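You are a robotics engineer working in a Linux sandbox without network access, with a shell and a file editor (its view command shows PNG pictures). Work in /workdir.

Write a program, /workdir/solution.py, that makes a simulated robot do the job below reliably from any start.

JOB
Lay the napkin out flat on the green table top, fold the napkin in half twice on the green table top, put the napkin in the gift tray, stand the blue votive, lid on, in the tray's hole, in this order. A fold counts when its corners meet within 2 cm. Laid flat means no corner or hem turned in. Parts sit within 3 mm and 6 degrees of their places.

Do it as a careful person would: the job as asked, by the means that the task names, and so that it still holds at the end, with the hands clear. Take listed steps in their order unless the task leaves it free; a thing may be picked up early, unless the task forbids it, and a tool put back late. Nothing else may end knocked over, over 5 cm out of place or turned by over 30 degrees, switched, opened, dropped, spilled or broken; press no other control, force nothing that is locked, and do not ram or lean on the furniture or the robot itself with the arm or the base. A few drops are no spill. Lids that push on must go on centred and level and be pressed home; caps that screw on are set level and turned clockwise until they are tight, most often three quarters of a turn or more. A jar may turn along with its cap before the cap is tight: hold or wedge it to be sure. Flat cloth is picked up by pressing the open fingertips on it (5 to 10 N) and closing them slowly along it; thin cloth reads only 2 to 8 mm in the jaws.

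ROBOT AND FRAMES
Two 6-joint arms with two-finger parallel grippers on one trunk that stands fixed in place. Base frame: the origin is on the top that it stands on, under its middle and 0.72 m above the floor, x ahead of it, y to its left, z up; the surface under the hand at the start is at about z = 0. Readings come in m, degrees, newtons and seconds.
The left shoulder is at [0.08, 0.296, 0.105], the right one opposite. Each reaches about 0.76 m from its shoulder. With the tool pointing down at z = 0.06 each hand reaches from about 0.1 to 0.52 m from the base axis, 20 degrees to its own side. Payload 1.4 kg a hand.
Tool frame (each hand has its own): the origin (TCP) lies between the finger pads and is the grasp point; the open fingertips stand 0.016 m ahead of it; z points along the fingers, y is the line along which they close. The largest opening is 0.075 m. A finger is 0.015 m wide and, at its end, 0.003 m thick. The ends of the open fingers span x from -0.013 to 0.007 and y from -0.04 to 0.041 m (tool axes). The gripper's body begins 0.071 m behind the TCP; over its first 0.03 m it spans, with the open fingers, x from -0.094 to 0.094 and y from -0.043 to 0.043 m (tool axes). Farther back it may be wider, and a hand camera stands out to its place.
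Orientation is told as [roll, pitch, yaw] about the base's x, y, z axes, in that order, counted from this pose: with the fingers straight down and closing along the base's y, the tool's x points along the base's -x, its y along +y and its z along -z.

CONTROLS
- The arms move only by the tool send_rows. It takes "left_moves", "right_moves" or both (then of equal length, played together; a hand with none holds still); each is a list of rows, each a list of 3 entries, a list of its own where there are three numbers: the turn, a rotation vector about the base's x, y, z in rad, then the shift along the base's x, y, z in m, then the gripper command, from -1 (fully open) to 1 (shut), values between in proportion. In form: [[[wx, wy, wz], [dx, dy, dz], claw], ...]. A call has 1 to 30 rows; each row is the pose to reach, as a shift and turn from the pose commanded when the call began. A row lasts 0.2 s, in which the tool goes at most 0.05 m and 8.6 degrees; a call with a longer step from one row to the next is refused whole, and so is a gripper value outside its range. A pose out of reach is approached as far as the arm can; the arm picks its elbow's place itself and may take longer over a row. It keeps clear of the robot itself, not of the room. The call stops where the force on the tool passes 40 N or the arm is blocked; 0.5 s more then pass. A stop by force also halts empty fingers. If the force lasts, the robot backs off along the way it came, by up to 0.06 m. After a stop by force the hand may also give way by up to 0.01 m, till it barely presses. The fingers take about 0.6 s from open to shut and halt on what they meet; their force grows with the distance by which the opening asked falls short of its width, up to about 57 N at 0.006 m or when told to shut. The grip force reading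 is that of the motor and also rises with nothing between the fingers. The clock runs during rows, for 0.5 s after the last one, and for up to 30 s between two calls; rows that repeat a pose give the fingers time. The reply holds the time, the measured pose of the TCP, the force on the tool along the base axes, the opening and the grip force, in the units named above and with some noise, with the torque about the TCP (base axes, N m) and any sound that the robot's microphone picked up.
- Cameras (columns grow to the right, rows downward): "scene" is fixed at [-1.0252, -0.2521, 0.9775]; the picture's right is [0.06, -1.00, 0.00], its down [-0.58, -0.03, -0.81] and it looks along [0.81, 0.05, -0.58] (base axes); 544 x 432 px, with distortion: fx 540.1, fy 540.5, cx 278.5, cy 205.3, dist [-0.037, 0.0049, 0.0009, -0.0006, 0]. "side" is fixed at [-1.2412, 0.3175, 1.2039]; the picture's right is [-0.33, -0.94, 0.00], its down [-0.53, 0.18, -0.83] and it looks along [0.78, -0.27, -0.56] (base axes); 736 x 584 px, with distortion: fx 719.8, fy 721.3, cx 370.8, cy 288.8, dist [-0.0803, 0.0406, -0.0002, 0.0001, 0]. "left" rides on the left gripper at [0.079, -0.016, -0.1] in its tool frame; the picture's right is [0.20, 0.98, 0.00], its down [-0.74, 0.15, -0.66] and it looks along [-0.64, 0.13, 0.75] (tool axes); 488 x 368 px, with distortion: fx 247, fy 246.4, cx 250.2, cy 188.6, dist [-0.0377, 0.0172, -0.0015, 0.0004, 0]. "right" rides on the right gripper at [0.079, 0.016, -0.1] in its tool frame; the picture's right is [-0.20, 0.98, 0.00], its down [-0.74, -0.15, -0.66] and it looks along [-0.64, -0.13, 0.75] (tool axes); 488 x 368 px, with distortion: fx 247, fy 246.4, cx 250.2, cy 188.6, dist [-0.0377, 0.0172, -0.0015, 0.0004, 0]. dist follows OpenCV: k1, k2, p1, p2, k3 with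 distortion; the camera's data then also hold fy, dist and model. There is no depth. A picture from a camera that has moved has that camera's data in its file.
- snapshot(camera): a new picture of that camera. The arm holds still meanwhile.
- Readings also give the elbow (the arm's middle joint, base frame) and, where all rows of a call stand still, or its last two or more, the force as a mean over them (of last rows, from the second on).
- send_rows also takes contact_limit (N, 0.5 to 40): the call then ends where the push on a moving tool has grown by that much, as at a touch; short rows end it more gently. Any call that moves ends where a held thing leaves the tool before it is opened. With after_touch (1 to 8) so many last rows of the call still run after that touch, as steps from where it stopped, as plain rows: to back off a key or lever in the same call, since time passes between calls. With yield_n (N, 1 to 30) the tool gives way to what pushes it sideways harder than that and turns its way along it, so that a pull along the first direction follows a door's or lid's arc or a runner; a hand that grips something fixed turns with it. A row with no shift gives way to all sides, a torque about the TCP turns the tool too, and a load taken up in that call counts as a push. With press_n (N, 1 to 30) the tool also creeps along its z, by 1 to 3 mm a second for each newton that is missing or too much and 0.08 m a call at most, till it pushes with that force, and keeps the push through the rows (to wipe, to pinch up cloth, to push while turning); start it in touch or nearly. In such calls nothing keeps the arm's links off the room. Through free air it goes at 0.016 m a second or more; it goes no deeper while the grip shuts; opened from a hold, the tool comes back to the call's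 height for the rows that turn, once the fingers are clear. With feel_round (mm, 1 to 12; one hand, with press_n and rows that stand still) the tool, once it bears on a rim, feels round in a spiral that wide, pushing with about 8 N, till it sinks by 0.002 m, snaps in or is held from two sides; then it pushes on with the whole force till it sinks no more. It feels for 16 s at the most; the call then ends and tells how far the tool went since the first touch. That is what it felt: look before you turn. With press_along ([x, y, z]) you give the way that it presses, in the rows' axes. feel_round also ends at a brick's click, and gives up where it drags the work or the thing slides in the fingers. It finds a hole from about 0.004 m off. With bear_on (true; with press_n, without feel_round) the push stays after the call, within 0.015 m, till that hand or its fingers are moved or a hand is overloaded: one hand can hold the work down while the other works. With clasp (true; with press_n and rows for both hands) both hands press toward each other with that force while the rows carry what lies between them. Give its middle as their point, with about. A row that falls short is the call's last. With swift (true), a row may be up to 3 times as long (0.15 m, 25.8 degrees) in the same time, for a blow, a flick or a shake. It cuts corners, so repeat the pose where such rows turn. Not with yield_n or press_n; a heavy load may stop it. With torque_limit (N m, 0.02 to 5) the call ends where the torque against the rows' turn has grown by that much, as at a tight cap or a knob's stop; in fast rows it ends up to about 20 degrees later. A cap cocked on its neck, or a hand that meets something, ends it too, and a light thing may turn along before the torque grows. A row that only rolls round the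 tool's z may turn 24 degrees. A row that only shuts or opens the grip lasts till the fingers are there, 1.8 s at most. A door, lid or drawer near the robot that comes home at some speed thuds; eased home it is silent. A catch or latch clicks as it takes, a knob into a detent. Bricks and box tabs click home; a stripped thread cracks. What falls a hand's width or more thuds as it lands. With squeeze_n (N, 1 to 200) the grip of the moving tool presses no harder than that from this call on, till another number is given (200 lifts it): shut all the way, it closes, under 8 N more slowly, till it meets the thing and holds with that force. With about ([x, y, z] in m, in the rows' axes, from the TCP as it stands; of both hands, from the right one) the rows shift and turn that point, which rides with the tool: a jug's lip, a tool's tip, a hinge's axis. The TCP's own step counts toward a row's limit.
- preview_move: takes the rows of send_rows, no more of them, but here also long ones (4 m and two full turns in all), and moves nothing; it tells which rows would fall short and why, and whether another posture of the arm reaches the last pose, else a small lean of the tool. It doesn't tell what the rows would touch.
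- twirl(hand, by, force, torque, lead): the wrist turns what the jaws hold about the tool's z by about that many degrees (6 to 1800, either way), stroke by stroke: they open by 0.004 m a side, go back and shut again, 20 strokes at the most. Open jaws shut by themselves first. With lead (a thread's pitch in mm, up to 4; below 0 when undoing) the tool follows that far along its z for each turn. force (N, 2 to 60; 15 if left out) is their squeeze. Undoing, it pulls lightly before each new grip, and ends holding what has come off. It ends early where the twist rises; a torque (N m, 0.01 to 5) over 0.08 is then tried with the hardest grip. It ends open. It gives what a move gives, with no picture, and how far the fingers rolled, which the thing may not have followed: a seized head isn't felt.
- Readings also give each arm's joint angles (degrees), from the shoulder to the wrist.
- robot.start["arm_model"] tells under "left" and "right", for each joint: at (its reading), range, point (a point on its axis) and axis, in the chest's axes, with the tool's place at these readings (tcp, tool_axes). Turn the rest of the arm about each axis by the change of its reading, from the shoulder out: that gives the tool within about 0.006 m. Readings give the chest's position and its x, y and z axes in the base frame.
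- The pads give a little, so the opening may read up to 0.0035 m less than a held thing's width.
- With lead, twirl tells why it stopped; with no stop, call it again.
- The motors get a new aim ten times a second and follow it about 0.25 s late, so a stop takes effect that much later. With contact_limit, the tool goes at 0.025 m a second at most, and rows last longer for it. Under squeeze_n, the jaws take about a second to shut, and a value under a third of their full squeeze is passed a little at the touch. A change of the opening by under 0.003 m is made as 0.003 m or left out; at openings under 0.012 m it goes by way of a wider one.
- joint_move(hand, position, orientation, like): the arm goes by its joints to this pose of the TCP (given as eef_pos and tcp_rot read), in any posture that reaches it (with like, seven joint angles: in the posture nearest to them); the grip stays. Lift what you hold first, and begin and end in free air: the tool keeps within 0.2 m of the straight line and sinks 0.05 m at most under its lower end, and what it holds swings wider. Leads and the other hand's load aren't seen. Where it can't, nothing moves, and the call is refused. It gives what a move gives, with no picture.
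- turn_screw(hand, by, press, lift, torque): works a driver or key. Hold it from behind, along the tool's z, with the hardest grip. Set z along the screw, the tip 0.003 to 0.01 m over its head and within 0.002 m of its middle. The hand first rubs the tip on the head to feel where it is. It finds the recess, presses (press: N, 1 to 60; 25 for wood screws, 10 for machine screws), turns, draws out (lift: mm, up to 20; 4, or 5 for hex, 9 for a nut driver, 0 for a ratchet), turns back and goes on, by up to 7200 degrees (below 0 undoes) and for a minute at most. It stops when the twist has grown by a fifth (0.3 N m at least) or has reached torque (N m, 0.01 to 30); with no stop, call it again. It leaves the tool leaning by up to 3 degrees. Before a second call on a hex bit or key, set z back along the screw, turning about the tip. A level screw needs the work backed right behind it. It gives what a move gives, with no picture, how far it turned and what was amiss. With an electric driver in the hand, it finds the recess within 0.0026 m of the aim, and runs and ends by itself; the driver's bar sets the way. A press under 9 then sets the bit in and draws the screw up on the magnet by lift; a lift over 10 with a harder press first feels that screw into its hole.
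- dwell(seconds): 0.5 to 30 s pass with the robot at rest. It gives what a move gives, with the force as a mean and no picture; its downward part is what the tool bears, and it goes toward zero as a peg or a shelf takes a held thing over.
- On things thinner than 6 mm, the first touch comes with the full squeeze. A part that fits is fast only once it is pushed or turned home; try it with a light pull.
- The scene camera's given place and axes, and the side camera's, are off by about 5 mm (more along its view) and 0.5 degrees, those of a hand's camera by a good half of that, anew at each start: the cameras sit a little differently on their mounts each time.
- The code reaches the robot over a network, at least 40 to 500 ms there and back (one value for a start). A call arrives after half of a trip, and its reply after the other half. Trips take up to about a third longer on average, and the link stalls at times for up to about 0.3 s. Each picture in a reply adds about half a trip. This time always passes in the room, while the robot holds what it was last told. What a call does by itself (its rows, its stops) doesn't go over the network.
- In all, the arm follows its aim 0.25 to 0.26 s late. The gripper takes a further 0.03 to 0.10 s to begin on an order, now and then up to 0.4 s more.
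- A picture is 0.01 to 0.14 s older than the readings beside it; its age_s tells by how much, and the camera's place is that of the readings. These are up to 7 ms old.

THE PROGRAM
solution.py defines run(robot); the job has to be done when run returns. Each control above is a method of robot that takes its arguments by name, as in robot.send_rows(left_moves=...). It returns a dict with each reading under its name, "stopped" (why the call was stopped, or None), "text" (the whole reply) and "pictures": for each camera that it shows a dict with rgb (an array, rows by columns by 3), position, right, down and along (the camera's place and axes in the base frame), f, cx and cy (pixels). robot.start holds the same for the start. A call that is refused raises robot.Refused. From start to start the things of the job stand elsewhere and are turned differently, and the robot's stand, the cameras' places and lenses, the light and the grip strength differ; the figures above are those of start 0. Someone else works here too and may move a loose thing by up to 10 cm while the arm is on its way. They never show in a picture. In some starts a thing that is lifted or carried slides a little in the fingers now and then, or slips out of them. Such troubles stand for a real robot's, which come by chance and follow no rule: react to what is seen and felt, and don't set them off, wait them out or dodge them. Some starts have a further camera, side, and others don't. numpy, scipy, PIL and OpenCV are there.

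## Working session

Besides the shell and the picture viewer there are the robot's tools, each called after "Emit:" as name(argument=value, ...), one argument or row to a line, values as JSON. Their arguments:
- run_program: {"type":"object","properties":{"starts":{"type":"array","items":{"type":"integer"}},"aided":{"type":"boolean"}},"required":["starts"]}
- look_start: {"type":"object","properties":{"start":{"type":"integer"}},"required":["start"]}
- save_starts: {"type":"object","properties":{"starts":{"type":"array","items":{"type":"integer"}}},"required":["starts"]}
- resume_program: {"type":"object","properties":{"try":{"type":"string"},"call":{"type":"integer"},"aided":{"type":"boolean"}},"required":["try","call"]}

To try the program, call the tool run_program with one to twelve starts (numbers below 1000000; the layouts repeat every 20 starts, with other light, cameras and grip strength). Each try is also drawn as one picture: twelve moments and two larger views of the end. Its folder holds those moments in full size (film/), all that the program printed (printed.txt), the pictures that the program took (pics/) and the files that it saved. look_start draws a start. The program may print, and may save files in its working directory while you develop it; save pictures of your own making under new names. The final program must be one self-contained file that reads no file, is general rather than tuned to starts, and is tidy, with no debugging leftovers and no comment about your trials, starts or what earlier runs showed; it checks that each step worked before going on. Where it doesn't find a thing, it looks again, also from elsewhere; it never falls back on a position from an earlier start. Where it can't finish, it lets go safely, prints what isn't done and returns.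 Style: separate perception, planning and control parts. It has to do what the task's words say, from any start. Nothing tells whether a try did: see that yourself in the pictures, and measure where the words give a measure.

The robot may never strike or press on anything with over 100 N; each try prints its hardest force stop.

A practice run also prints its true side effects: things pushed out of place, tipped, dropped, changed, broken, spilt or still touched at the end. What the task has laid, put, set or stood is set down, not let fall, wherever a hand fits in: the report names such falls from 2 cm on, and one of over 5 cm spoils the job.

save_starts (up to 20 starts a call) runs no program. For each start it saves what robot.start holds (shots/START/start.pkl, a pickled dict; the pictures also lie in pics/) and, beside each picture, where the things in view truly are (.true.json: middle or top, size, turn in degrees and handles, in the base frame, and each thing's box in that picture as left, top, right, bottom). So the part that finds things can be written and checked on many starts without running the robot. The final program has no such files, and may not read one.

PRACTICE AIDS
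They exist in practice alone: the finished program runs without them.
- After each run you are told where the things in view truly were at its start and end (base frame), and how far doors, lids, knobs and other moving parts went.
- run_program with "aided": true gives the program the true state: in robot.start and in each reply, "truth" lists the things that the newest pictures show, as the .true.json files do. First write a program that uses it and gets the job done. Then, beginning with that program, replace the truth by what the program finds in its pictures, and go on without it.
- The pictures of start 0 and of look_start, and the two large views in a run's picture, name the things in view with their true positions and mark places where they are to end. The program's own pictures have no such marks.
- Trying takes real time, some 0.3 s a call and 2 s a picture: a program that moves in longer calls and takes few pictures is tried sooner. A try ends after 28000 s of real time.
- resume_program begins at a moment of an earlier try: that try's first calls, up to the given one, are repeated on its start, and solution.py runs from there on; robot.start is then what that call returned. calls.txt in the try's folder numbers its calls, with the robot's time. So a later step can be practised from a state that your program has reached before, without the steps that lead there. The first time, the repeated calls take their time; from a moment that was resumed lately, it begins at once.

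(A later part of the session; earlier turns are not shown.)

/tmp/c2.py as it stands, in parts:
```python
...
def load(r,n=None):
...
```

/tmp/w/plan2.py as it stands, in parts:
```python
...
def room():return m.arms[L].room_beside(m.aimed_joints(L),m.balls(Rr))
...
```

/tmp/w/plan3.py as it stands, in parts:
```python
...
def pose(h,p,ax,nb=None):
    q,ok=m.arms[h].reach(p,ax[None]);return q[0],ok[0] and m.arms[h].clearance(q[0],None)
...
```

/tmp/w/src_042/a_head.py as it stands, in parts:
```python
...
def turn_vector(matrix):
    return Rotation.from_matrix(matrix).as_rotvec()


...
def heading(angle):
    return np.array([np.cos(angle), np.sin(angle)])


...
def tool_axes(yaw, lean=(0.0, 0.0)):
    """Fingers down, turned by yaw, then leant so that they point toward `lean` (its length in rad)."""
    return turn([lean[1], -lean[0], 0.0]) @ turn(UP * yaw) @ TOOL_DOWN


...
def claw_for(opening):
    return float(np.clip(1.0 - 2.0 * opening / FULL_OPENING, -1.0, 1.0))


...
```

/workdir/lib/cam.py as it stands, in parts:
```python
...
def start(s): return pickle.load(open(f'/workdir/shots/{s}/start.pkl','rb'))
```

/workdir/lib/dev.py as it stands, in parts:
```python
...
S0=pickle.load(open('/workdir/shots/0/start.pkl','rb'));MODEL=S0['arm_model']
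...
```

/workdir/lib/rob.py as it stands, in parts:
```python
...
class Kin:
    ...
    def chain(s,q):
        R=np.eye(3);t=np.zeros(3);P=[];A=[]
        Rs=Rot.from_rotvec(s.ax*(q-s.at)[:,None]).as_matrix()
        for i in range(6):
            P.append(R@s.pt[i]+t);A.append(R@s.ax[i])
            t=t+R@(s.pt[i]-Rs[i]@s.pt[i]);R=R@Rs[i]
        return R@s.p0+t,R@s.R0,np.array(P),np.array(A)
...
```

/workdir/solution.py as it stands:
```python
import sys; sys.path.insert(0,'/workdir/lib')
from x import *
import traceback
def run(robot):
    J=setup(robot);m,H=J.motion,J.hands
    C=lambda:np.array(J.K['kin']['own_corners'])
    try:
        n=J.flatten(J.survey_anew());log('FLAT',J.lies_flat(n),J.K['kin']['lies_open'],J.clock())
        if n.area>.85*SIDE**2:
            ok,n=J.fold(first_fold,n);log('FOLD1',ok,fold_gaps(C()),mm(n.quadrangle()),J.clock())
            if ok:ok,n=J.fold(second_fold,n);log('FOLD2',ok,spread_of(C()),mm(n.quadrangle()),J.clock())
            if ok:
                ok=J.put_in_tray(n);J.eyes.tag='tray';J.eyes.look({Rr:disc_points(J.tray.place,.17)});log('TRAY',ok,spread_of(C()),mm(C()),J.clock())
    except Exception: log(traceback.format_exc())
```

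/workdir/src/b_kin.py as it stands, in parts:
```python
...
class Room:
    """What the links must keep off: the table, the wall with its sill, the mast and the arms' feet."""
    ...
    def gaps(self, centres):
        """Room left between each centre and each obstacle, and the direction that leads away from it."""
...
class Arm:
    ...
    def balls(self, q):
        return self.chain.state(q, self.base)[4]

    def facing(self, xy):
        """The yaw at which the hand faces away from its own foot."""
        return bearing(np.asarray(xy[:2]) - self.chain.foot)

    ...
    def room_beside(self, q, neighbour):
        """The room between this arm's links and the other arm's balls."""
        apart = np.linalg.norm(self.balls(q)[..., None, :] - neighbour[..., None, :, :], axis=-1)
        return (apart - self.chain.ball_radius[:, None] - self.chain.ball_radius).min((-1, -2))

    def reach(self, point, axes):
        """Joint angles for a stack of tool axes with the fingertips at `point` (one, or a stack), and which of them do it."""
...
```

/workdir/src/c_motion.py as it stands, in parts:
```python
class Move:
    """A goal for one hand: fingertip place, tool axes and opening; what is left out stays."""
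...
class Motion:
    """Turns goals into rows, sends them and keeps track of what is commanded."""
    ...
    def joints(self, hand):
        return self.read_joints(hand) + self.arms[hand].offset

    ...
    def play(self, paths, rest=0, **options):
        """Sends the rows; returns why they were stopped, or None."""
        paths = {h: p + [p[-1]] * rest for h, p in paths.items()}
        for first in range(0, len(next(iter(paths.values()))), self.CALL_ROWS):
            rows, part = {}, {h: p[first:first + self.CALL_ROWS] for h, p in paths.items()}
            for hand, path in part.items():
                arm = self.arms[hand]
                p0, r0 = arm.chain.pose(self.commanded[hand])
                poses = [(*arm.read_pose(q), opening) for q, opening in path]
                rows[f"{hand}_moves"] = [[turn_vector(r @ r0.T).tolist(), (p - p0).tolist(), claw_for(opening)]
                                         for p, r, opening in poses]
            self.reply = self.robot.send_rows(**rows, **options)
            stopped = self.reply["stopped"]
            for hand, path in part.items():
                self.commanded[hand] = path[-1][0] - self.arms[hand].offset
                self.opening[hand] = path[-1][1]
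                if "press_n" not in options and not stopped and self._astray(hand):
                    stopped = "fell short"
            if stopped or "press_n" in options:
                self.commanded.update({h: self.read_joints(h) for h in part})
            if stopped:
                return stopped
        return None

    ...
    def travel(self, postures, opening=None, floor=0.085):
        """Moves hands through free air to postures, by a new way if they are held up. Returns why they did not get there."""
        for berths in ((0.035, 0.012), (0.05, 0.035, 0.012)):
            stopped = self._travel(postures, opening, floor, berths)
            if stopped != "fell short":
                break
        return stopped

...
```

```bash
cd /workdir; python lib/sv.py 013 0,1,2,3,4,5 5 0.7; for i in 0 1 2 3 4 5; do echo == $i; grep -E "SPREAD|SURVEY" runs/013_start$i/log.txt | cut -c1-90; done
```

```text
== 0
SURVEY s0 14.2 views 2 area 0.26 fill 0.71 [0.127 0.255] 0.21 0.60O1:None 0.60O0:None 0.43
SPREAD promise 0.60 width 0.191-0.300 edge 0.06 cost 0.67
SURVEY s1 69.4 views 3 area 0.45 fill 0.61 [0.242 0.276] 0.4 0.71O1:1 0.13O1:2 0.04O1:0
SPREAD promise 0.62 width 0.220-0.220 edge 0.37 cost 3.73
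SURVEY s2 127.1 views 2 area 0.57 fill 0.74 [0.302 0.225] 0.5 0.64O1:1 0.09W0:0 0.08W1:2 0
SPREAD promise 0.57 width 0.260-0.260 edge 0.06 cost 3.53
SURVEY s3 183.8 views 2 area 0.74 fill 0.87 [0.251 0.302] 0.65 0.29O0:None 0.14O0:1 0.10W0
SPREAD promise 0.38 width 0.260-0.260 edge 0.06 cost 0.34
SURVEY s4 238.8 views 3 area 0.67 fill 0.80 [0.25  0.302] 0.59 0.40O1:1 0.31W1:None 0.17W0
== 1
SURVEY s0 17.1 views 3 area 0.23 fill 0.60 [0.128 0.265] 0.2 0.87O1:2 0.53O0:1
SPREAD promise 0.60 width 0.197-0.300 edge 0.06 cost 0.95
SURVEY s1 70.5 views 3 area 0.52 fill 0.72 [0.221 0.29 ] 0.45 0.96W0:3 0.96W1:None
SPREAD promise 0.87 width 0.271-0.300 edge 0.37 cost 2.95
SURVEY s2 121.7 views 2 area 0.95 fill 0.85 [0.307 0.324] 0.84 0.92O0:1 0.50W0:3 0.45O1:2
SPREAD promise 0.94 width 0.300-0.300 edge 0.06 cost 2.63
SURVEY s3 168.8 views 2 area 0.94 fill 0.86 [0.308 0.318] 0.83 0.94O0:1 0.64O1:2 0.53W0:3
SPREAD promise 1.06 width 0.300-0.300 edge 0.37 cost 6.43
SURVEY s4 221.4 views 3 area 0.93 fill 0.87 [0.316 0.305] 0.79 0.87O0:1 0.86W0:3 0.52O1:2
== 2
SURVEY s0 12.7 views 2 area 0.24 fill 0.69 [0.124 0.255] 0.21 0.83O1:None 0.37O0:1 0.35O0:
SPREAD promise 0.55 width 0.207-0.300 edge 0.06 cost 0.58
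SURVEY s1 54.9 views 2 area 0.41 fill 0.62 [0.225 0.265] 0.36 0.82O1:1 0.53O1:0 0.52O1:2 0
SPREAD promise 0.68 width 0.260-0.260 edge 0.37 cost 3.20
SURVEY s2 100.5 views 3 area 0.83 fill 0.84 [0.317 0.279] 0.73 0.98W1:3 0.62O1:1 0.56W0:No
SPREAD promise 0.97 width 0.300-0.300 edge 0.06 cost 4.06
SURVEY s3 154.9 views 2 area 0.78 fill 0.88 [0.284 0.278] 0.68 0.98W1:3 0.33W0:None 0.02W0
SPREAD promise 0.78 width 0.260-0.260 edge 0.06 cost 0.61
SURVEY s4 196.9 views 3 area 0.83 fill 0.89 [0.292 0.284] 0.73 0.39W1:3 0.21O0:None 0.07O1
== 3
SURVEY s0 13.2 views 2 area 0.27 fill 0.67 [0.136 0.265] 0.24 0.85O1:None 0.66W0:3
SURVEY s1 54.2 views 4 area 0.29 fill 0.68 [0.136 0.276] 0.26 0.95W1:0 0.24W1:None 0.24W0:
SPREAD promise 0.83 width 0.300-0.300 edge 0.37 cost 4.67
SURVEY s2 96.4 views 1 area 0.37 fill 0.63 [0.204 0.258] 0.32 0.35O1:0 0.21W0:None
SPREAD promise 0.41 width 0.260-0.260 edge 0.06 cost 1.65
SURVEY s3 112.6 views 1 area 0.38 fill 0.64 [0.257 0.207] 0.32 0.50O1:0 0.20W0:None
SPREAD promise 0.37 width 0.253-0.300 edge 0.06 cost 2.99
SURVEY s4 129.6 views 1 area 0.37 fill 0.64 [0.257 0.203] 0.32 0.46O1:0 0.22W0:None
== 4
SURVEY s0 15.0 views 2 area 0.26 fill 0.71 [0.129 0.25 ] 0.22 0.48O0:None 0.41O0:None 0.37
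SPREAD promise 0.27 width 0.187-0.300 edge 0.06 cost 0.70
SURVEY s1 66.9 views 2 area 0.44 fill 0.65 [0.232 0.259] 0.37 0.64O1:1 0.44O0:0 0.24O1:2
SPREAD promise 0.66 width 0.300-0.300 edge 0.06 cost 0.57
SURVEY s2 122.0 views 3 area 0.47 fill 0.54 [0.234 0.33 ] 0.41 0.60O1:1 0.52O1:None 0.32O1
SPREAD promise 0.78 width 0.300-0.300 edge 0.06 cost 1.52
SURVEY s3 180.7 views 4 area 1.03 fill 0.93 [0.315 0.314] 0.9 0.99O1:1 0.91W1:3 0.33O0:Non
SPREAD promise 1.02 width 0.300-0.300 edge 0.06 cost 1.84
SURVEY s4 233.3 views 2 area 1.02 fill 0.92 [0.312 0.318] 0.89 0.93O1:1 0.55W1:3 0.52O0:No
== 5
SURVEY s0 13.9 views 2 area 0.26 fill 0.72 [0.113 0.288] 0.21 0.36O1:None 0.32O0:None 0.31
SPREAD promise 0.72 width 0.300-0.300 edge 0.06 cost 0.35
SURVEY s1 25.9 views 2 area 0.26 fill 0.74 [0.115 0.272] 0.21 0.39O1:None 0.37O0:None 0.15
SURVEY s2 57.3 views 2 area 0.33 fill 0.58 [0.141 0.358] 0.3 0.35O1:2 0.21W1:None
SPREAD promise 0.43 width 0.260-0.260 edge 0.06 cost 1.01
SURVEY s3 104.6 views 2 area 0.56 fill 0.64 [0.288 0.269] 0.49 0.84O0:1 0.78O1:2 0.33O1:No
SPREAD promise 1.25 width 0.300-0.300 edge 0.37 cost 4.70
SURVEY s4 135.1 views 3 area 0.54 fill 0.67 [0.283 0.255] 0.49 0.87O0:1 0.72O1:2
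```

View /workdir/view/a.png

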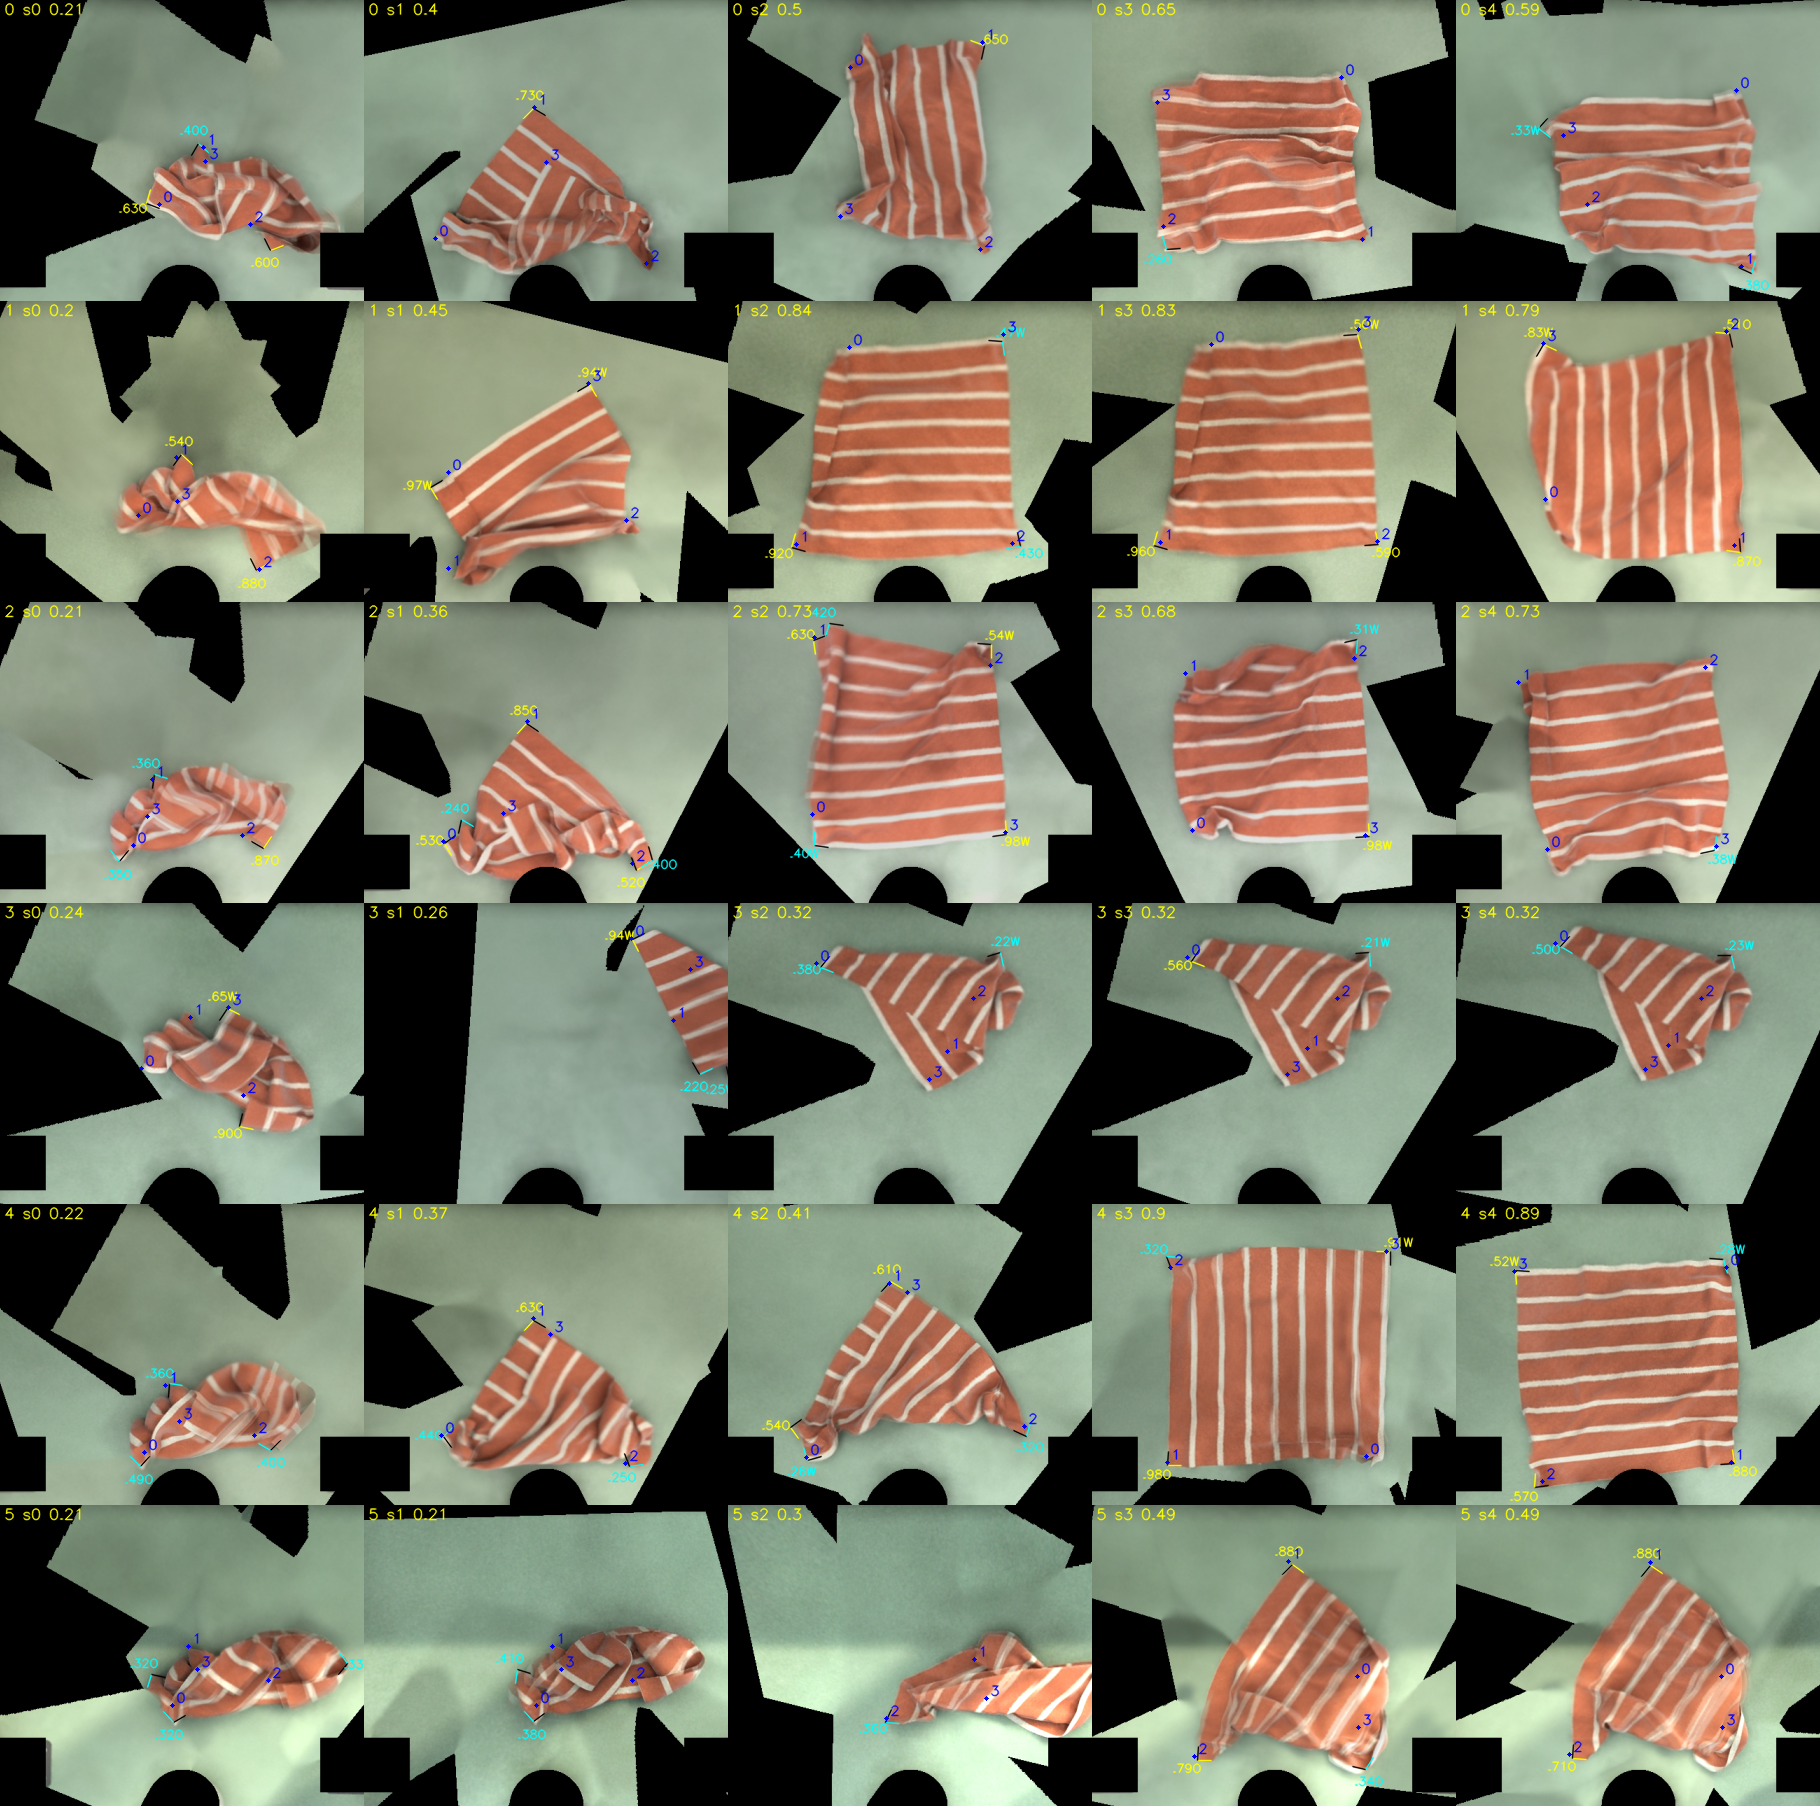

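```bash
cd /workdir; for i in 106 107 108 110 111; do echo == $i; grep -v "^    true" runs/054_start$i/log.txt | sed -e 's/ out of reach, approached as far as the arm can//' -e 's/promise //' -e 's/send_rows //' | grep -v "^SURVEY" | grep -v "pinch.*OK" | cut -c1-190; done; sed -n 18,30p runs/054_start110/calls.txt | cut -c1-250
```

```text
== 106
SPREAD pp 0.33 width 0.254-0.342 trail 180 cost 3.85 [[145, -161], [154, 93]] askew [15, -15]
   stretch False [-7, 207, 0] [0.3, -2.4, 3.4] [-0.6, 3.9, 1.7]
SPREAD Cp 0.77 width 0.200-0.200 trail 55 cost 1.74 [[184, 88], [273, -91]] askew [-15, -15]
SPREAD Cp 0.59 width 0.170-0.170 trail 55 cost 3.30 [[104, -58], [242, -156]] askew [-30, 45]
SPREAD Cp 0.80 width 0.230-0.230 trail 55 cost 2.86 [[244, 150], [138, -54]] askew [-15, -30]
SPREAD pC 0.68 width 0.200-0.200 trail -55 cost 1.28 [[247, 52], [113, -97]] askew [15, 15]
   ! 182.0  ['left hand: row 4 (row 4: joint 6 at its end (1 is at the shoulder); short by 0.009 m and 4.0 degrees)']
SPREAD CC 0.44 width 0.294-0.312 trail 0 cost 0.35 [[126, 93], [274, -161]] askew [0, 0]
   pinch l t202 #84 [154, 79] lean 0 yaw 30 tip [160, 70, 4] 0.0015 FAIL
   pinch r t202 #84 [254, -141] lean 0 yaw 64 tip [239, -136, 1] 0.0 FAIL
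 spread FAILED t205 #85
SPREAD CC 0.37 width 0.312-0.312 trail 0 cost 0.40 [[121, 99], [263, -164]] askew [0, 0]
FLAT False 0.88 t244 #103
FOLD t244 #103
 fold done True t268 #112
FOLD1 True [18, 7] [[102, -156], [264, -170], [291, 140], [133, 156]] t277 #117
FOLD t277 #117
   layers t294 #124 [252, -12] tip [255, -10, 10] 0.0023 50.7 True
 fold done True t311 #131
FOLD2 True 23 [[105, -126], [273, -136], [273, 21], [110, 35]] t314 #134
   found tray t319 #137 [211, -675, 2] tip [213, -661, 218] 0.0745 lid [14, -653, 15] 0 dle [27, -549, 27] 0
DELIVER t358 #150
 deliver done True t374 #158
TRAY True 26 [[284, -647, 10], [268, -646, 9], [291, -649, 6], [293, -653, 6]] t377 #160
== 107
SPREAD pp 0.33 width 0.275-0.342 trail 180 cost 3.95 [[181, -178], [249, 88]] askew [0, 0]
   stretch False [-6, 216, 1] [0.1, -0.8, 1.2] [1.1, 0.4, 2.3]
SPREAD CC 0.96 width 0.312-0.312 trail 0 cost 6.21 [[171, 83], [366, -157]] askew [0, -60]
SPREAD CC 1.10 width 0.312-0.312 trail 0 cost 6.84 [[363, 52], [74, 154]] askew [0, -75]
   ! 83.7  ["right hand: row 17 (row 17: the arm would meet the robot's body; short by 0.021 m and 3.0 degrees)"]
   ! 85.8  ["right hand: row 1 (row 1: the arm would meet the robot's body; short by 0.037 m and 3.0 degrees)"]
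   travel: ['left', 'right'] fell short
   no hover
   pinch l t86 #37 [335, 54] lean 24 yaw -110 tip [200, 104, 182] 0.0749 FAIL
   pinch r t86 #37 [80, 124] lean -38 yaw 3 tip [15, 156, 521] 0.075 FAIL
 spread FAILED t86 #37
SPREAD pp 0.34 width 0.312-0.342 trail 180 cost 3.87 [[63, -167], [244, 101]] askew [15, -15]
SPREAD pC 0.82 width 0.260-0.260 trail -55 cost 1.53 [[263, 132], [252, -128]] askew [-75, 0]
   ! 161.5  ['left hand: row 8 (row 8: the arm would meet the other arm; short by 0.027 m and 7.0 degrees)']
   ! 163.2  ['left hand: row 1 (row 1: the arm would meet the other arm; short by 0.028 m and 7.0 degrees)']
   travel: ['left', 'right'] fell short
SPREAD CC 0.72 width 0.257-0.312 trail 0 cost 1.07 [[300, 251], [107, 79]] askew [0, 0]
   stretch False [-15, 211, 1] [0.6, -1.7, 1.5] [-0.9, 0.6, 1.6]
SPREAD Cp 0.67 width 0.260-0.260 trail 55 cost 2.33 [[41, 141], [69, -118]] askew [-15, -30]
   ! 221.4  ['left hand: row 14 (row 14: the arm would meet the other arm; short by 0.008 m and 2.0 degrees)']
   go: fell short {'l': [210, -44, 58], 'r': [357, -132, 53]}
   through failed 0.0021 0.0023 [210, -44, 58] [357, -132, 53]
   ! 222.4  ['left hand: row 2 (row 2: the arm would meet the other arm; short by 0.02 m and 6.0 degrees)']
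   go: fell short {'l': [191, -43, 41]}
   ! 224.8  ['left hand: row 1 (row 1: the arm would meet the other arm; short by 0.027 m and 0.0 degrees)']
   ! 226.2  ['left hand: row 1 (row 1: the arm would meet the other arm; short by 0.027 m and 0.0 degrees)']
   travel: ['left'] fell short
   ! 227.0  ['right hand: row 1 (row 1: the arm would meet the other arm; short by 0.02 m and 7.0 degrees)']
   go: fell short {'r': [357, -132, 53]}
 spread FAILED t232 #105
FLAT False 0.3 t235 #109
== 108
SPREAD pp 0.33 width 0.271-0.342 trail 180 cost 4.04 [[134, -164], [164, 105]] askew [0, 0]
   stretch False [4, 213, -3] [-1.0, -2.0, 1.5] [-0.7, -0.2, -2.7]
SPREAD pC 0.83 width 0.230-0.230 trail -55 cost 4.73 [[286, 76], [310, -153]] askew [0, 30]
SPREAD pC 0.77 width 0.260-0.260 trail -55 cost 2.35 [[118, 66], [268, -148]] askew [0, 15]
   ! 92.4 stopped in row 6 (left hand): the held thing left the tool; the commanded pose is now the measured one []
   go: stopped in row 6 (left hand): the held thing left the tool;  {'l': [206, 57, 136], 'r': [221, -89, 137]}
   through failed 0.0 0.0017 [206, 57, 136] [221, -89, 137]
 spread FAILED t103 #46
SPREAD pC 0.79 width 0.230-0.230 trail -55 cost 1.56 [[278, 154], [86, 27]] askew [30, 15]
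   ! 127.7  ['right hand: row 9 (row 9: the arm would meet the other arm; short by 0.012 m and 1.0 degrees)']
   go: fell short {'l': [340, 61, 134], 'r': [258, -30, 143]}
   through failed 0.0017 0.0017 [340, 61, 134] [258, -30, 143]
   go: fell short {'l': [214, 45, 17]}
 spread FAILED t146 #65
SPREAD pC 0.47 width 0.200-0.200 trail -55 cost 5.89 [[142, -42], [309, -154]] askew [-15, 15]
SPREAD pp 0.34 width 0.310-0.342 trail 180 cost 2.80 [[298, -112], [280, 197]] askew [15, 60]
   stretch False [-43, 253, 0] [1.1, -0.6, 0.9] [0.2, -0.1, 2.4]
SPREAD CC 1.19 width 0.312-0.312 trail 0 cost 3.32 [[113, -2], [367, -178]] askew [0, 30]
   ! 233.6  ['right hand: row 6 (row 6: the arm would meet the other arm; short by 0.019 m and 2.0 degrees)']
   ! 234.4  ['right hand: row 1 (row 1: the arm would meet the other arm; short by 0.03 m and 3.0 degrees)']
   travel: ['left', 'right'] fell short
   no hover
   pinch l t234 #101 [140, -11] lean 0 yaw -127 tip [139, -12, 69] 0.0751 FAIL
   pinch r t234 #101 [346, -155] lean 38 yaw 109 tip [327, -178, 70] 0.0748 FAIL
 spread FAILED t234 #101
FLAT False 0.49 t246 #108
== 110
SPREAD pp 0.33 width 0.255-0.342 trail 180 cost 3.93 [[225, -132], [155, 113]] askew [15, 0]
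   stretch False [14, 212, 2] [0.8, -1.6, 3.9] [0.4, 0.7, -0.2]
SPREAD Cp 0.82 width 0.200-0.200 trail 55 cost 2.10 [[186, 60], [303, -103]] askew [-15, -15]
   pinch l t62 #28 [215, 41] lean 16 yaw -167 tip [234, 38, 4] 0.0015 FAIL
   pinch r t62 #28 [285, -70] lean -16 yaw 21 tip [278, -63, 4] 0.0 FAIL
 spread FAILED t65 #29
SPREAD Cp 0.56 width 0.230-0.230 trail 55 cost 4.22 [[343, 176], [234, -27]] askew [0, -30]
SPREAD Cp 0.73 width 0.170-0.170 trail 55 cost 5.27 [[280, 102], [171, -29]] askew [-45, -15]
SPREAD pC 0.34 width 0.170-0.170 trail -55 cost 5.04 [[263, 49], [133, -62]] askew [-60, 0]
   ! 201.7  ['right hand: row 18 (row 18: the arm would meet the other arm; short by 0.015 m and 6.0 degrees)']
   ! 202.8  ['right hand: row 1 (row 1: the arm would meet the other arm; short by 0.013 m and 7.0 degrees)']
   travel: ['left', 'right'] fell short
SPREAD pC 0.52 width 0.170-0.170 trail -55 cost 4.50 [[253, 174], [125, 62]] askew [-45, 15]
SPREAD pC 0.59 width 0.230-0.230 trail -55 cost 1.87 [[126, 108], [190, -113]] askew [15, 0]
   ! 273.5  ['right hand: row 11 (row 11: the arm would meet the other arm; short by 0.016 m and 3.0 degrees)']
   go: fell short {'l': [344, 89, 94], 'r': [223, 8, 105]}
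   through failed 0.0023 0.0015 [344, 89, 94] [223, 8, 105]
   ! 274.6  ['left hand: row 1 (row 1: the arm would meet the other arm; short by 0.012 m and 3.0 degrees)']
   go: fell short {'l': [336, 89, 86]}
 spread FAILED t289 #109
FLAT False 0.32 t300 #115
== 111
SPREAD pp 0.33 width 0.254-0.342 trail 180 cost 4.16 [[233, -198], [183, 51]] askew [0, 0]
   stretch True [-5, 176, -5] [0.1, -1.0, -0.9] [0.6, 1.6, -1.3]
SPREAD pp 0.34 width 0.292-0.342 trail 180 cost 6.74 [[345, -139], [361, 153]] askew [15, 0]
   stretch False [13, 229, -2] [0.5, -0.7, 0.4] [-0.4, 1.0, 1.7]
SPREAD pC 0.81 width 0.200-0.200 trail -55 cost 1.63 [[262, 157], [119, 16]] askew [15, 15]
   ! 80.7  ["right hand: row 26 (row 26: the arm would meet the robot's body; short by 0.004 m and 2.0 degrees)"]
   ! 81.5  ["right hand: row 1 (row 1: the arm would meet the robot's body; short by 0.025 m and 8.0 degrees)"]
   travel: ['left', 'right'] fell short
   no hover
   pinch l t82 #36 [252, 121] lean -8 yaw -30 tip [251, 121, 69] 0.0748 FAIL
   pinch r t82 #36 [148, 25] lean 0 yaw 155 tip [69, -102, 122] 0.0732 FAIL
 spread FAILED t82 #36
SPREAD Cp 0.50 width 0.200-0.200 trail 55 cost 1.63 [[119, 15], [273, -114]] askew [-15, -15]
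SPREAD pC 0.67 width 0.200-0.200 trail -55 cost 1.23 [[270, 84], [126, -55]] askew [15, 15]
   pinch l t147 #62 [263, 49] lean -8 yaw -31 tip [256, 35, 3] 0.0016 FAIL
   pinch r t147 #62 [156, -47] lean 0 yaw 146 tip [176, -48, 4] 0.0 FAIL
 spread FAILED t150 #63
SPREAD pC 0.50 width 0.230-0.230 trail -55 cost 1.52 [[287, 108], [131, -61]] askew [30, 15]
SPREAD CC 0.86 width 0.270-0.312 trail 0 cost 0.74 [[116, 74], [298, -124]] askew [0, 0]
   stretch False [6, 203, 1] [-0.7, -2.6, 1.3] [-0.5, 2.6, 2.0]
FLAT False 0.9 t241 #101
FOLD t241 #101
 fold done True t266 #110
FOLD1 True [4, 13] [[101, -160], [258, -170], [266, 148], [115, 150]] t274 #115
FOLD t274 #115
   layers t291 #122 [237, -9] tip [237, -9, 9] 0.0019 50.8 True
   ! 294.9  ["left hand: row 3 (row 3: the arm would meet the robot's body; short by 0.011 m and 0.0 degrees)"]
   go: fell short {'l': [123, -3, 29]}
   pinch l t295 #124 [124, -5] lean 0 yaw 178 tip [123, -3, 29] 0.0446 FAIL
 fold done False t303 #125
FOLD2 False 284 [[108, -153], [266, -154], [266, 133], [118, 152]] t310 #131
18 42.4 s snapshot
19 42.9 s snapshot
20 45.6 s send_rows
21 45.9 s snapshot
22 48.3 s send_rows
23 48.6 s snapshot
24 55.4 s send_rows
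25 55.7 s snapshot
26 56.2 s snapshot
27 58.4 s send_rows
28 61.6 s send_rows
29 65.4 s send_rows
30 65.7 s snapshot
```

```bash
cd /workdir; grep -rn "preview" lib/*.py runs/*/solution.py | head -5; cat lib/fake.py; cat src/e_viewplan.py; mkdir -p /tmp/w; cat > /tmp/w/gen.py <<'EOF'
import sys;sys.path.insert(0,'/workdir/lib')
from dev import *
class Rb: start=S0
m=Motion(Rb,MODEL);A=m.arms;room=Room(.448,[a.chain.foot for a in A.values()])
for a in A.values():a.room=room
rng=np.random.default_rng(int(sys.argv[1]))
def postures(h,n,lo,hi):
    out=[]
    a=A[h]
    while sum(map(len,out))<n:
        c=rng.uniform(lo,hi);c[1]*=SIGN[h];P=c+rng.normal(0,.03,(60,3));P[:,2]=np.abs(P[:,2])+.004
        ax=np.array([tool_axes(rng.uniform(0,2*np.pi),rng.normal(0,.38,2)+heading(a.facing(p))*max(2.6*(p[2]-.14),0)) for p in P])
        q,ok=a.reach(P,ax);out.append(q[ok][:8])
    return np.vstack(out)
def post_gap(a,q):
    ch=a.chain;b=a.balls(q);mv=ch.ball_link>=2
    g=room.gaps(b[...,mv,:])[0][...,2:]+.022-ch.ball_radius[mv,None]
    own=np.linalg.norm(b[...,ch.ball_link==5,None,:]-b[...,None,ch.ball_link==1,:],axis=-1)-ch.ball_radius[ch.ball_link==5,None]-ch.ball_radius[ch.ball_link==1]
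    return np.minimum(g.min((-1,-2)),own.min((-1,-2)))
Q={h:postures(h,5000,[.05,-.16,0],[.38,.3,.25]) for h in HANDS}
home={h:m.joints(h) for h in HANDS}
def ok_room(a,q):
    ch=a.chain;b=a.balls(q);mv=(ch.ball_link>=2)&~ch.ball_finger
    return (room.gaps(b[...,mv,:])[0][...,:2]-ch.ball_radius[mv,None]).min((-1,-2))>-.01
for h in HANDS:Q[h]=Q[h][ok_room(A[h],Q[h])]
G={h:post_gap(A[h],Q[h]) for h in HANDS};print({h:len(Q[h]) for h in HANDS})
S=np.linspace(0,1,241)[:,None];jobs=[]
def rows(g):
    if g.min()>-.004 or g[0]<.06:return None
    e=np.argmax(g<-.004);s=np.nonzero(g[:e]>.06)[0][-1]
    if g[:s+1].min()<.06:return None
    return np.r_[np.linspace(0,s,11)[1:],np.linspace(s,e,21)[1:]]/240
while len(jobs)<1500:
    if len(jobs)%3:
        q={h:Q[h][rng.choice(np.nonzero(G[h]>.04)[0])] for h in HANDS}
        r=A['left'].room_beside(q['left'],A['right'].balls(q['right']))
        if not -.04<r<-.004:continue
        P={h:home[h]+(q[h]-home[h])*S for h in HANDS}
        if min(post_gap(A[h],P[h][::8]).min() for h in HANDS)<.038:continue
        sh=rows(A['left'].room_beside(P['left'],A['right'].balls(P['right'])))
        if sh is not None:jobs.append({h:home[h]+(q[h]-home[h])*sh[:,None] for h in HANDS})
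    else:
        h=HANDS[rng.integers(2)];q=Q[h][rng.choice(np.nonzero((G[h]<-.004)&(G[h]>-.04))[0])]
        P=home[h]+(q-home[h])*S
        if A[h].room_beside(P[::8],A[OTHER[h]].balls(home[OTHER[h]])).min()<.06:continue
        sh=rows(post_gap(A[h],P))
        if sh is not None:jobs.append({h:home[h]+(q-home[h])*sh[:,None]})
pickle.dump((home,jobs),open(f'/workdir/lib/probe{sys.argv[1]}.pkl','wb'))
EOF
(time python /tmp/w/gen.py 0) 2>&1 | tail -5 & (python /tmp/w/gen.py 1); wait
```

```text
runs/003_start0/solution.py:14:    r=robot.preview_move(left_moves=[[[0,0,0],[0,0,0.2],-1]])
runs/007_start0/solution.py:18:            txt=robot.preview_move(right_moves=rows)['text'];g=re.search(r'row (\d+):',txt)
"""kinematic stand-in for the robot: checks rows and returns saved pictures"""
from dev import *
class Fake:
    class Refused(Exception):pass
    def __init__(s,n=0):
        s.start=pickle.load(open(f'/workdir/shots/{n}/start.pkl','rb'));s.m=Motion(s,MODEL);s.r=slim(s.start);s.q={h:s.m.read_joints(h) for h in HANDS};s.worst=1
        s.cams={h:HandCamera(View(s.start['pictures'][h]),*s.m.arms[h].chain.pose(s.q[h])) for h in HANDS}
        for a in s.m.arms.values():a.room=Room(3,[])if 0 else Room(3,[np.array([5,5.])])
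    def send_rows(s,left_moves=None,right_moves=None,**o):
        for h,rows in(('left',left_moves),('right',right_moves)):
            if not rows:continue
            a=s.m.arms[h];p0,r0=a.chain.pose(s.q[h]);pp,pr=p0,r0;assert len(rows)<=30
            for w,d,c in rows:
                p,r=p0+d,turn(w)@r0;k=3 if o.get('swift') else 1;assert np.linalg.norm(p-pp)<.05*k and np.linalg.norm(turn_vector(r@pr.T))<R(8.6)*k;pp,pr=p,r
                for _ in range(8):
                    pos,ax,pts,sp,_b=a.chain.state(s.q[h]);J=np.vstack([np.cross(sp,pos-pts).T,sp.T]);s.q[h]=s.q[h]+np.linalg.lstsq(J,np.r_[p-pos,turn_vector(r@ax.T)],rcond=1e-3)[0]
                if 'contact_limit' in o and a.tip(s.q[h])[0][2]<.003:break
            s.r[h+'_eef_pos']=list(a.chain.pose(s.q[h])[0]);s.r[h+'_joint angles']=list(np.insert(np.degrees(s.q[h]),2,0));s.r[h+'_opening']=max((1-c)/2*.075,.0015)
        s.r['clock']=round(s.r['clock']+.2*len(left_moves or right_moves)+.7,1);s.r['stopped']='touch' if 'contact_limit' in o else None
        return dict(s.r)
    def snapshot(s,camera):
        p=dict(s.start['pictures'][camera])
        if camera in HANDS:
            pos,ax=s.m.arms[camera].chain.pose(s.q[camera]);c=s.cams[camera];p['position']=pos+ax@c.place;p['right'],p['down'],p['along']=c.axes@ax.T
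            v=View(p);u=np.dstack(np.meshgrid(np.arange(488.),np.arange(368.)));P=v.on_level(u.reshape(-1,2)).reshape(368,488,3)
            img=np.zeros((368,488,3),np.uint8)+np.uint8([150,140,135]);img[(P[...,0]>-.052)&(P[...,0]<.446)&(P[...,1]>-1.005)&(P[...,1]<.366)]=[140,158,138]
            cen,ang=s.napkin;Q=(P[...,:2]-cen)@np.array([heading(ang),heading(ang+np.pi/2)]).T+.15;ins=np.all((Q>0)&(Q<.3),-1)
            img[ins]=[200,105,80];img[ins&(Q[...,0]%.0375<.0094)]=[225,205,190];p['rgb']=cv2.GaussianBlur(img,(0,0),.8)
        return dict(pictures={camera:p})
    napkin=(np.array([.207,0]),.0)
def verbose(m):
    old=m.go
    def go(goals,speed=.18,least_rows=1,**o):
        P,miss=m.plan(goals,speed,least_rows)
        if miss>.004:
            print('MISS',round(miss,3))
            for i in range(0,len(next(iter(P.values()))) if miss>.012 else 0,3):
                print('  ',*[f"{h[0]} {m.arms[h].tip(P[h][i][0])[0]} {np.degrees(P[h][i][0]).round()} {m.arms[h].clearance(P[h][i][0],m.arms[OTHER[h]].balls(P[OTHER[h]][i][0]) if OTHER[h] in P else m.balls(OTHER[h])):.3f}" for h in P])
        return old(goals,speed,least_rows,**o)
    m.go=go
def disc_points(centre, radius, z=0.0):
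    ring = [np.asarray(centre[:2]) + r * heading(a) for r, n in ((radius, 12), (radius / 2, 6))
            for a in np.linspace(0, 2 * np.pi, n, endpoint=False)]
    return np.array([at_height(p, z) for p in ring + [centre]])


def best_lookout(arm, camera, targets, q_now, neighbour, lowest=0.10, sharp=900.0):
    """Joint angles from which the hand's camera sees most of `targets`, large and from above.
    `neighbour` holds the other arm's balls, which may also block the sight;
    `sharp` is the resolution in pixels a metre beyond which nothing is gained."""
    chain, view = arm.chain, camera.model
    free = camera.free_pixels(FULL_OPENING, margin=9).astype(np.uint8)
    free[[0, -1]], free[:, [0, -1]] = 0, 0
    room = cv2.distanceTransform(free, cv2.DIST_L2, 3) - cv2.distanceTransform(1 - free, cv2.DIST_L2, 3)
    mount_place, mount_axes = camera.mount()

    def worth(q):
        position, axes = chain.pose(q)
        position = position + arm.base
        place = position + axes @ mount_place
        sight = targets - place[:, None]
        pixels = view.pixels(sight @ axes @ mount_axes.T)
        index = np.clip(np.rint(pixels).astype(int), 0, view.size - 1)
        inside = room[index[..., 1], index[..., 0]] - np.abs(pixels - index).sum(-1)
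        distance = np.linalg.norm(sight, axis=2)
        steep = np.clip(-sight[..., 2] / distance, 0, 1)
        quality = np.minimum(view.lens[0, 0] * steep / distance / sharp, 1.0) ** 0.6 * steep
        reach = np.einsum("nbk,ntk->nbt", neighbour - place[:, None], sight / distance[..., None])
        aside = np.sum((neighbour - place[:, None]) ** 2, -1)[..., None] - reach ** 2
        blocked = np.any((aside < chain.ball_radius[:, None] ** 2) & (reach > 0) & (reach < distance[:, None]), axis=1)
        value = np.mean(quality * ~blocked * np.clip(inside / 14, 0, 1) + 0.001 * np.minimum(inside, 0).clip(-200), 1)
        low = np.minimum((position + axes @ TIP)[:, 2] - 0.04 * np.abs(axes[:, 2, 1]), place[:, 2] - 0.03)
        tight = np.maximum.reduce([0.015 - arm.clearance(q, neighbour), lowest - low,
                                   0.1 * (axes[:, 2, 2] + 0.45), np.zeros(len(q))])
        return value - 20 * tight - 0.02 * np.abs(q - q_now).max(1)

    random = np.random.default_rng(0)
    low, high = arm.limits()
    low, high = low + 0.03, high - 0.03
    middle = arm.guess(targets.mean(0)) + np.radians([0, -10, -15, 0, 0, 0])
    pool = np.clip(middle + random.normal(size=(2500, 6)) * np.radians([30, 25, 25, 20, 25, 70]), low, high)
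    for spread in (14, 9, 6, 4, 2.5, 1.5):
        best = pool[np.argsort(-worth(pool))[:16]]
        scatter = random.normal(size=(480, 6)) * np.radians(spread) * [0.7, 0.7, 0.7, 1, 1, 2]
        pool = np.vstack([best, np.clip(np.repeat(best, 30, 0) + scatter, low, high)])
    return pool[np.argmax(worth(pool))]
{'left': 3861, 'right': 3859}
{'left': 3990, 'right': 3943}

real	0m11.941s
user	0m11.693s
sys	0m0.068s
```

```bash
cd /workdir; cp solution.py /tmp/w/driver.py; cat > solution.py <<'EOF'
import sys; sys.path.insert(0,'/workdir/lib')
from dev import *
def run(robot):
    m=Motion(robot,MODEL)
    for a in m.arms.values():a.room=Room(.448,[a.chain.foot for a in m.arms.values()])
    k=int(robot.start['pictures']['scene']['rgb'].sum())
    home,jobs=pickle.load(open(f'/workdir/lib/probe{k%2}.pkl','rb'));rng=np.random.default_rng(k);out=[];t0=time.time()
    for op in (.075,0.0):
        m.travel(home,op);m.go({h:Move(opening=op) for h in HANDS},least_rows=5)
        for i in rng.permutation(len(jobs))[:220]:
            rows={}
            for h,Q in jobs[i].items():
                p0,r0=m.arms[h].chain.pose(m.commanded[h]);P,Rs=m.arms[h].chain.pose(Q)
                rows[h+'_moves']=[[turn_vector(r@r0.T).tolist(),(p-p0).tolist(),claw_for(op)] for p,r in zip(P,Rs)]
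            try:t=robot.preview_move(**rows)['text']
            except robot.Refused as e:t='REFUSED '+str(e)
            out.append((jobs[i],op,t))
    pickle.dump(out,open('probe.pkl','wb'))
EOF
```

```text
(no output)
```

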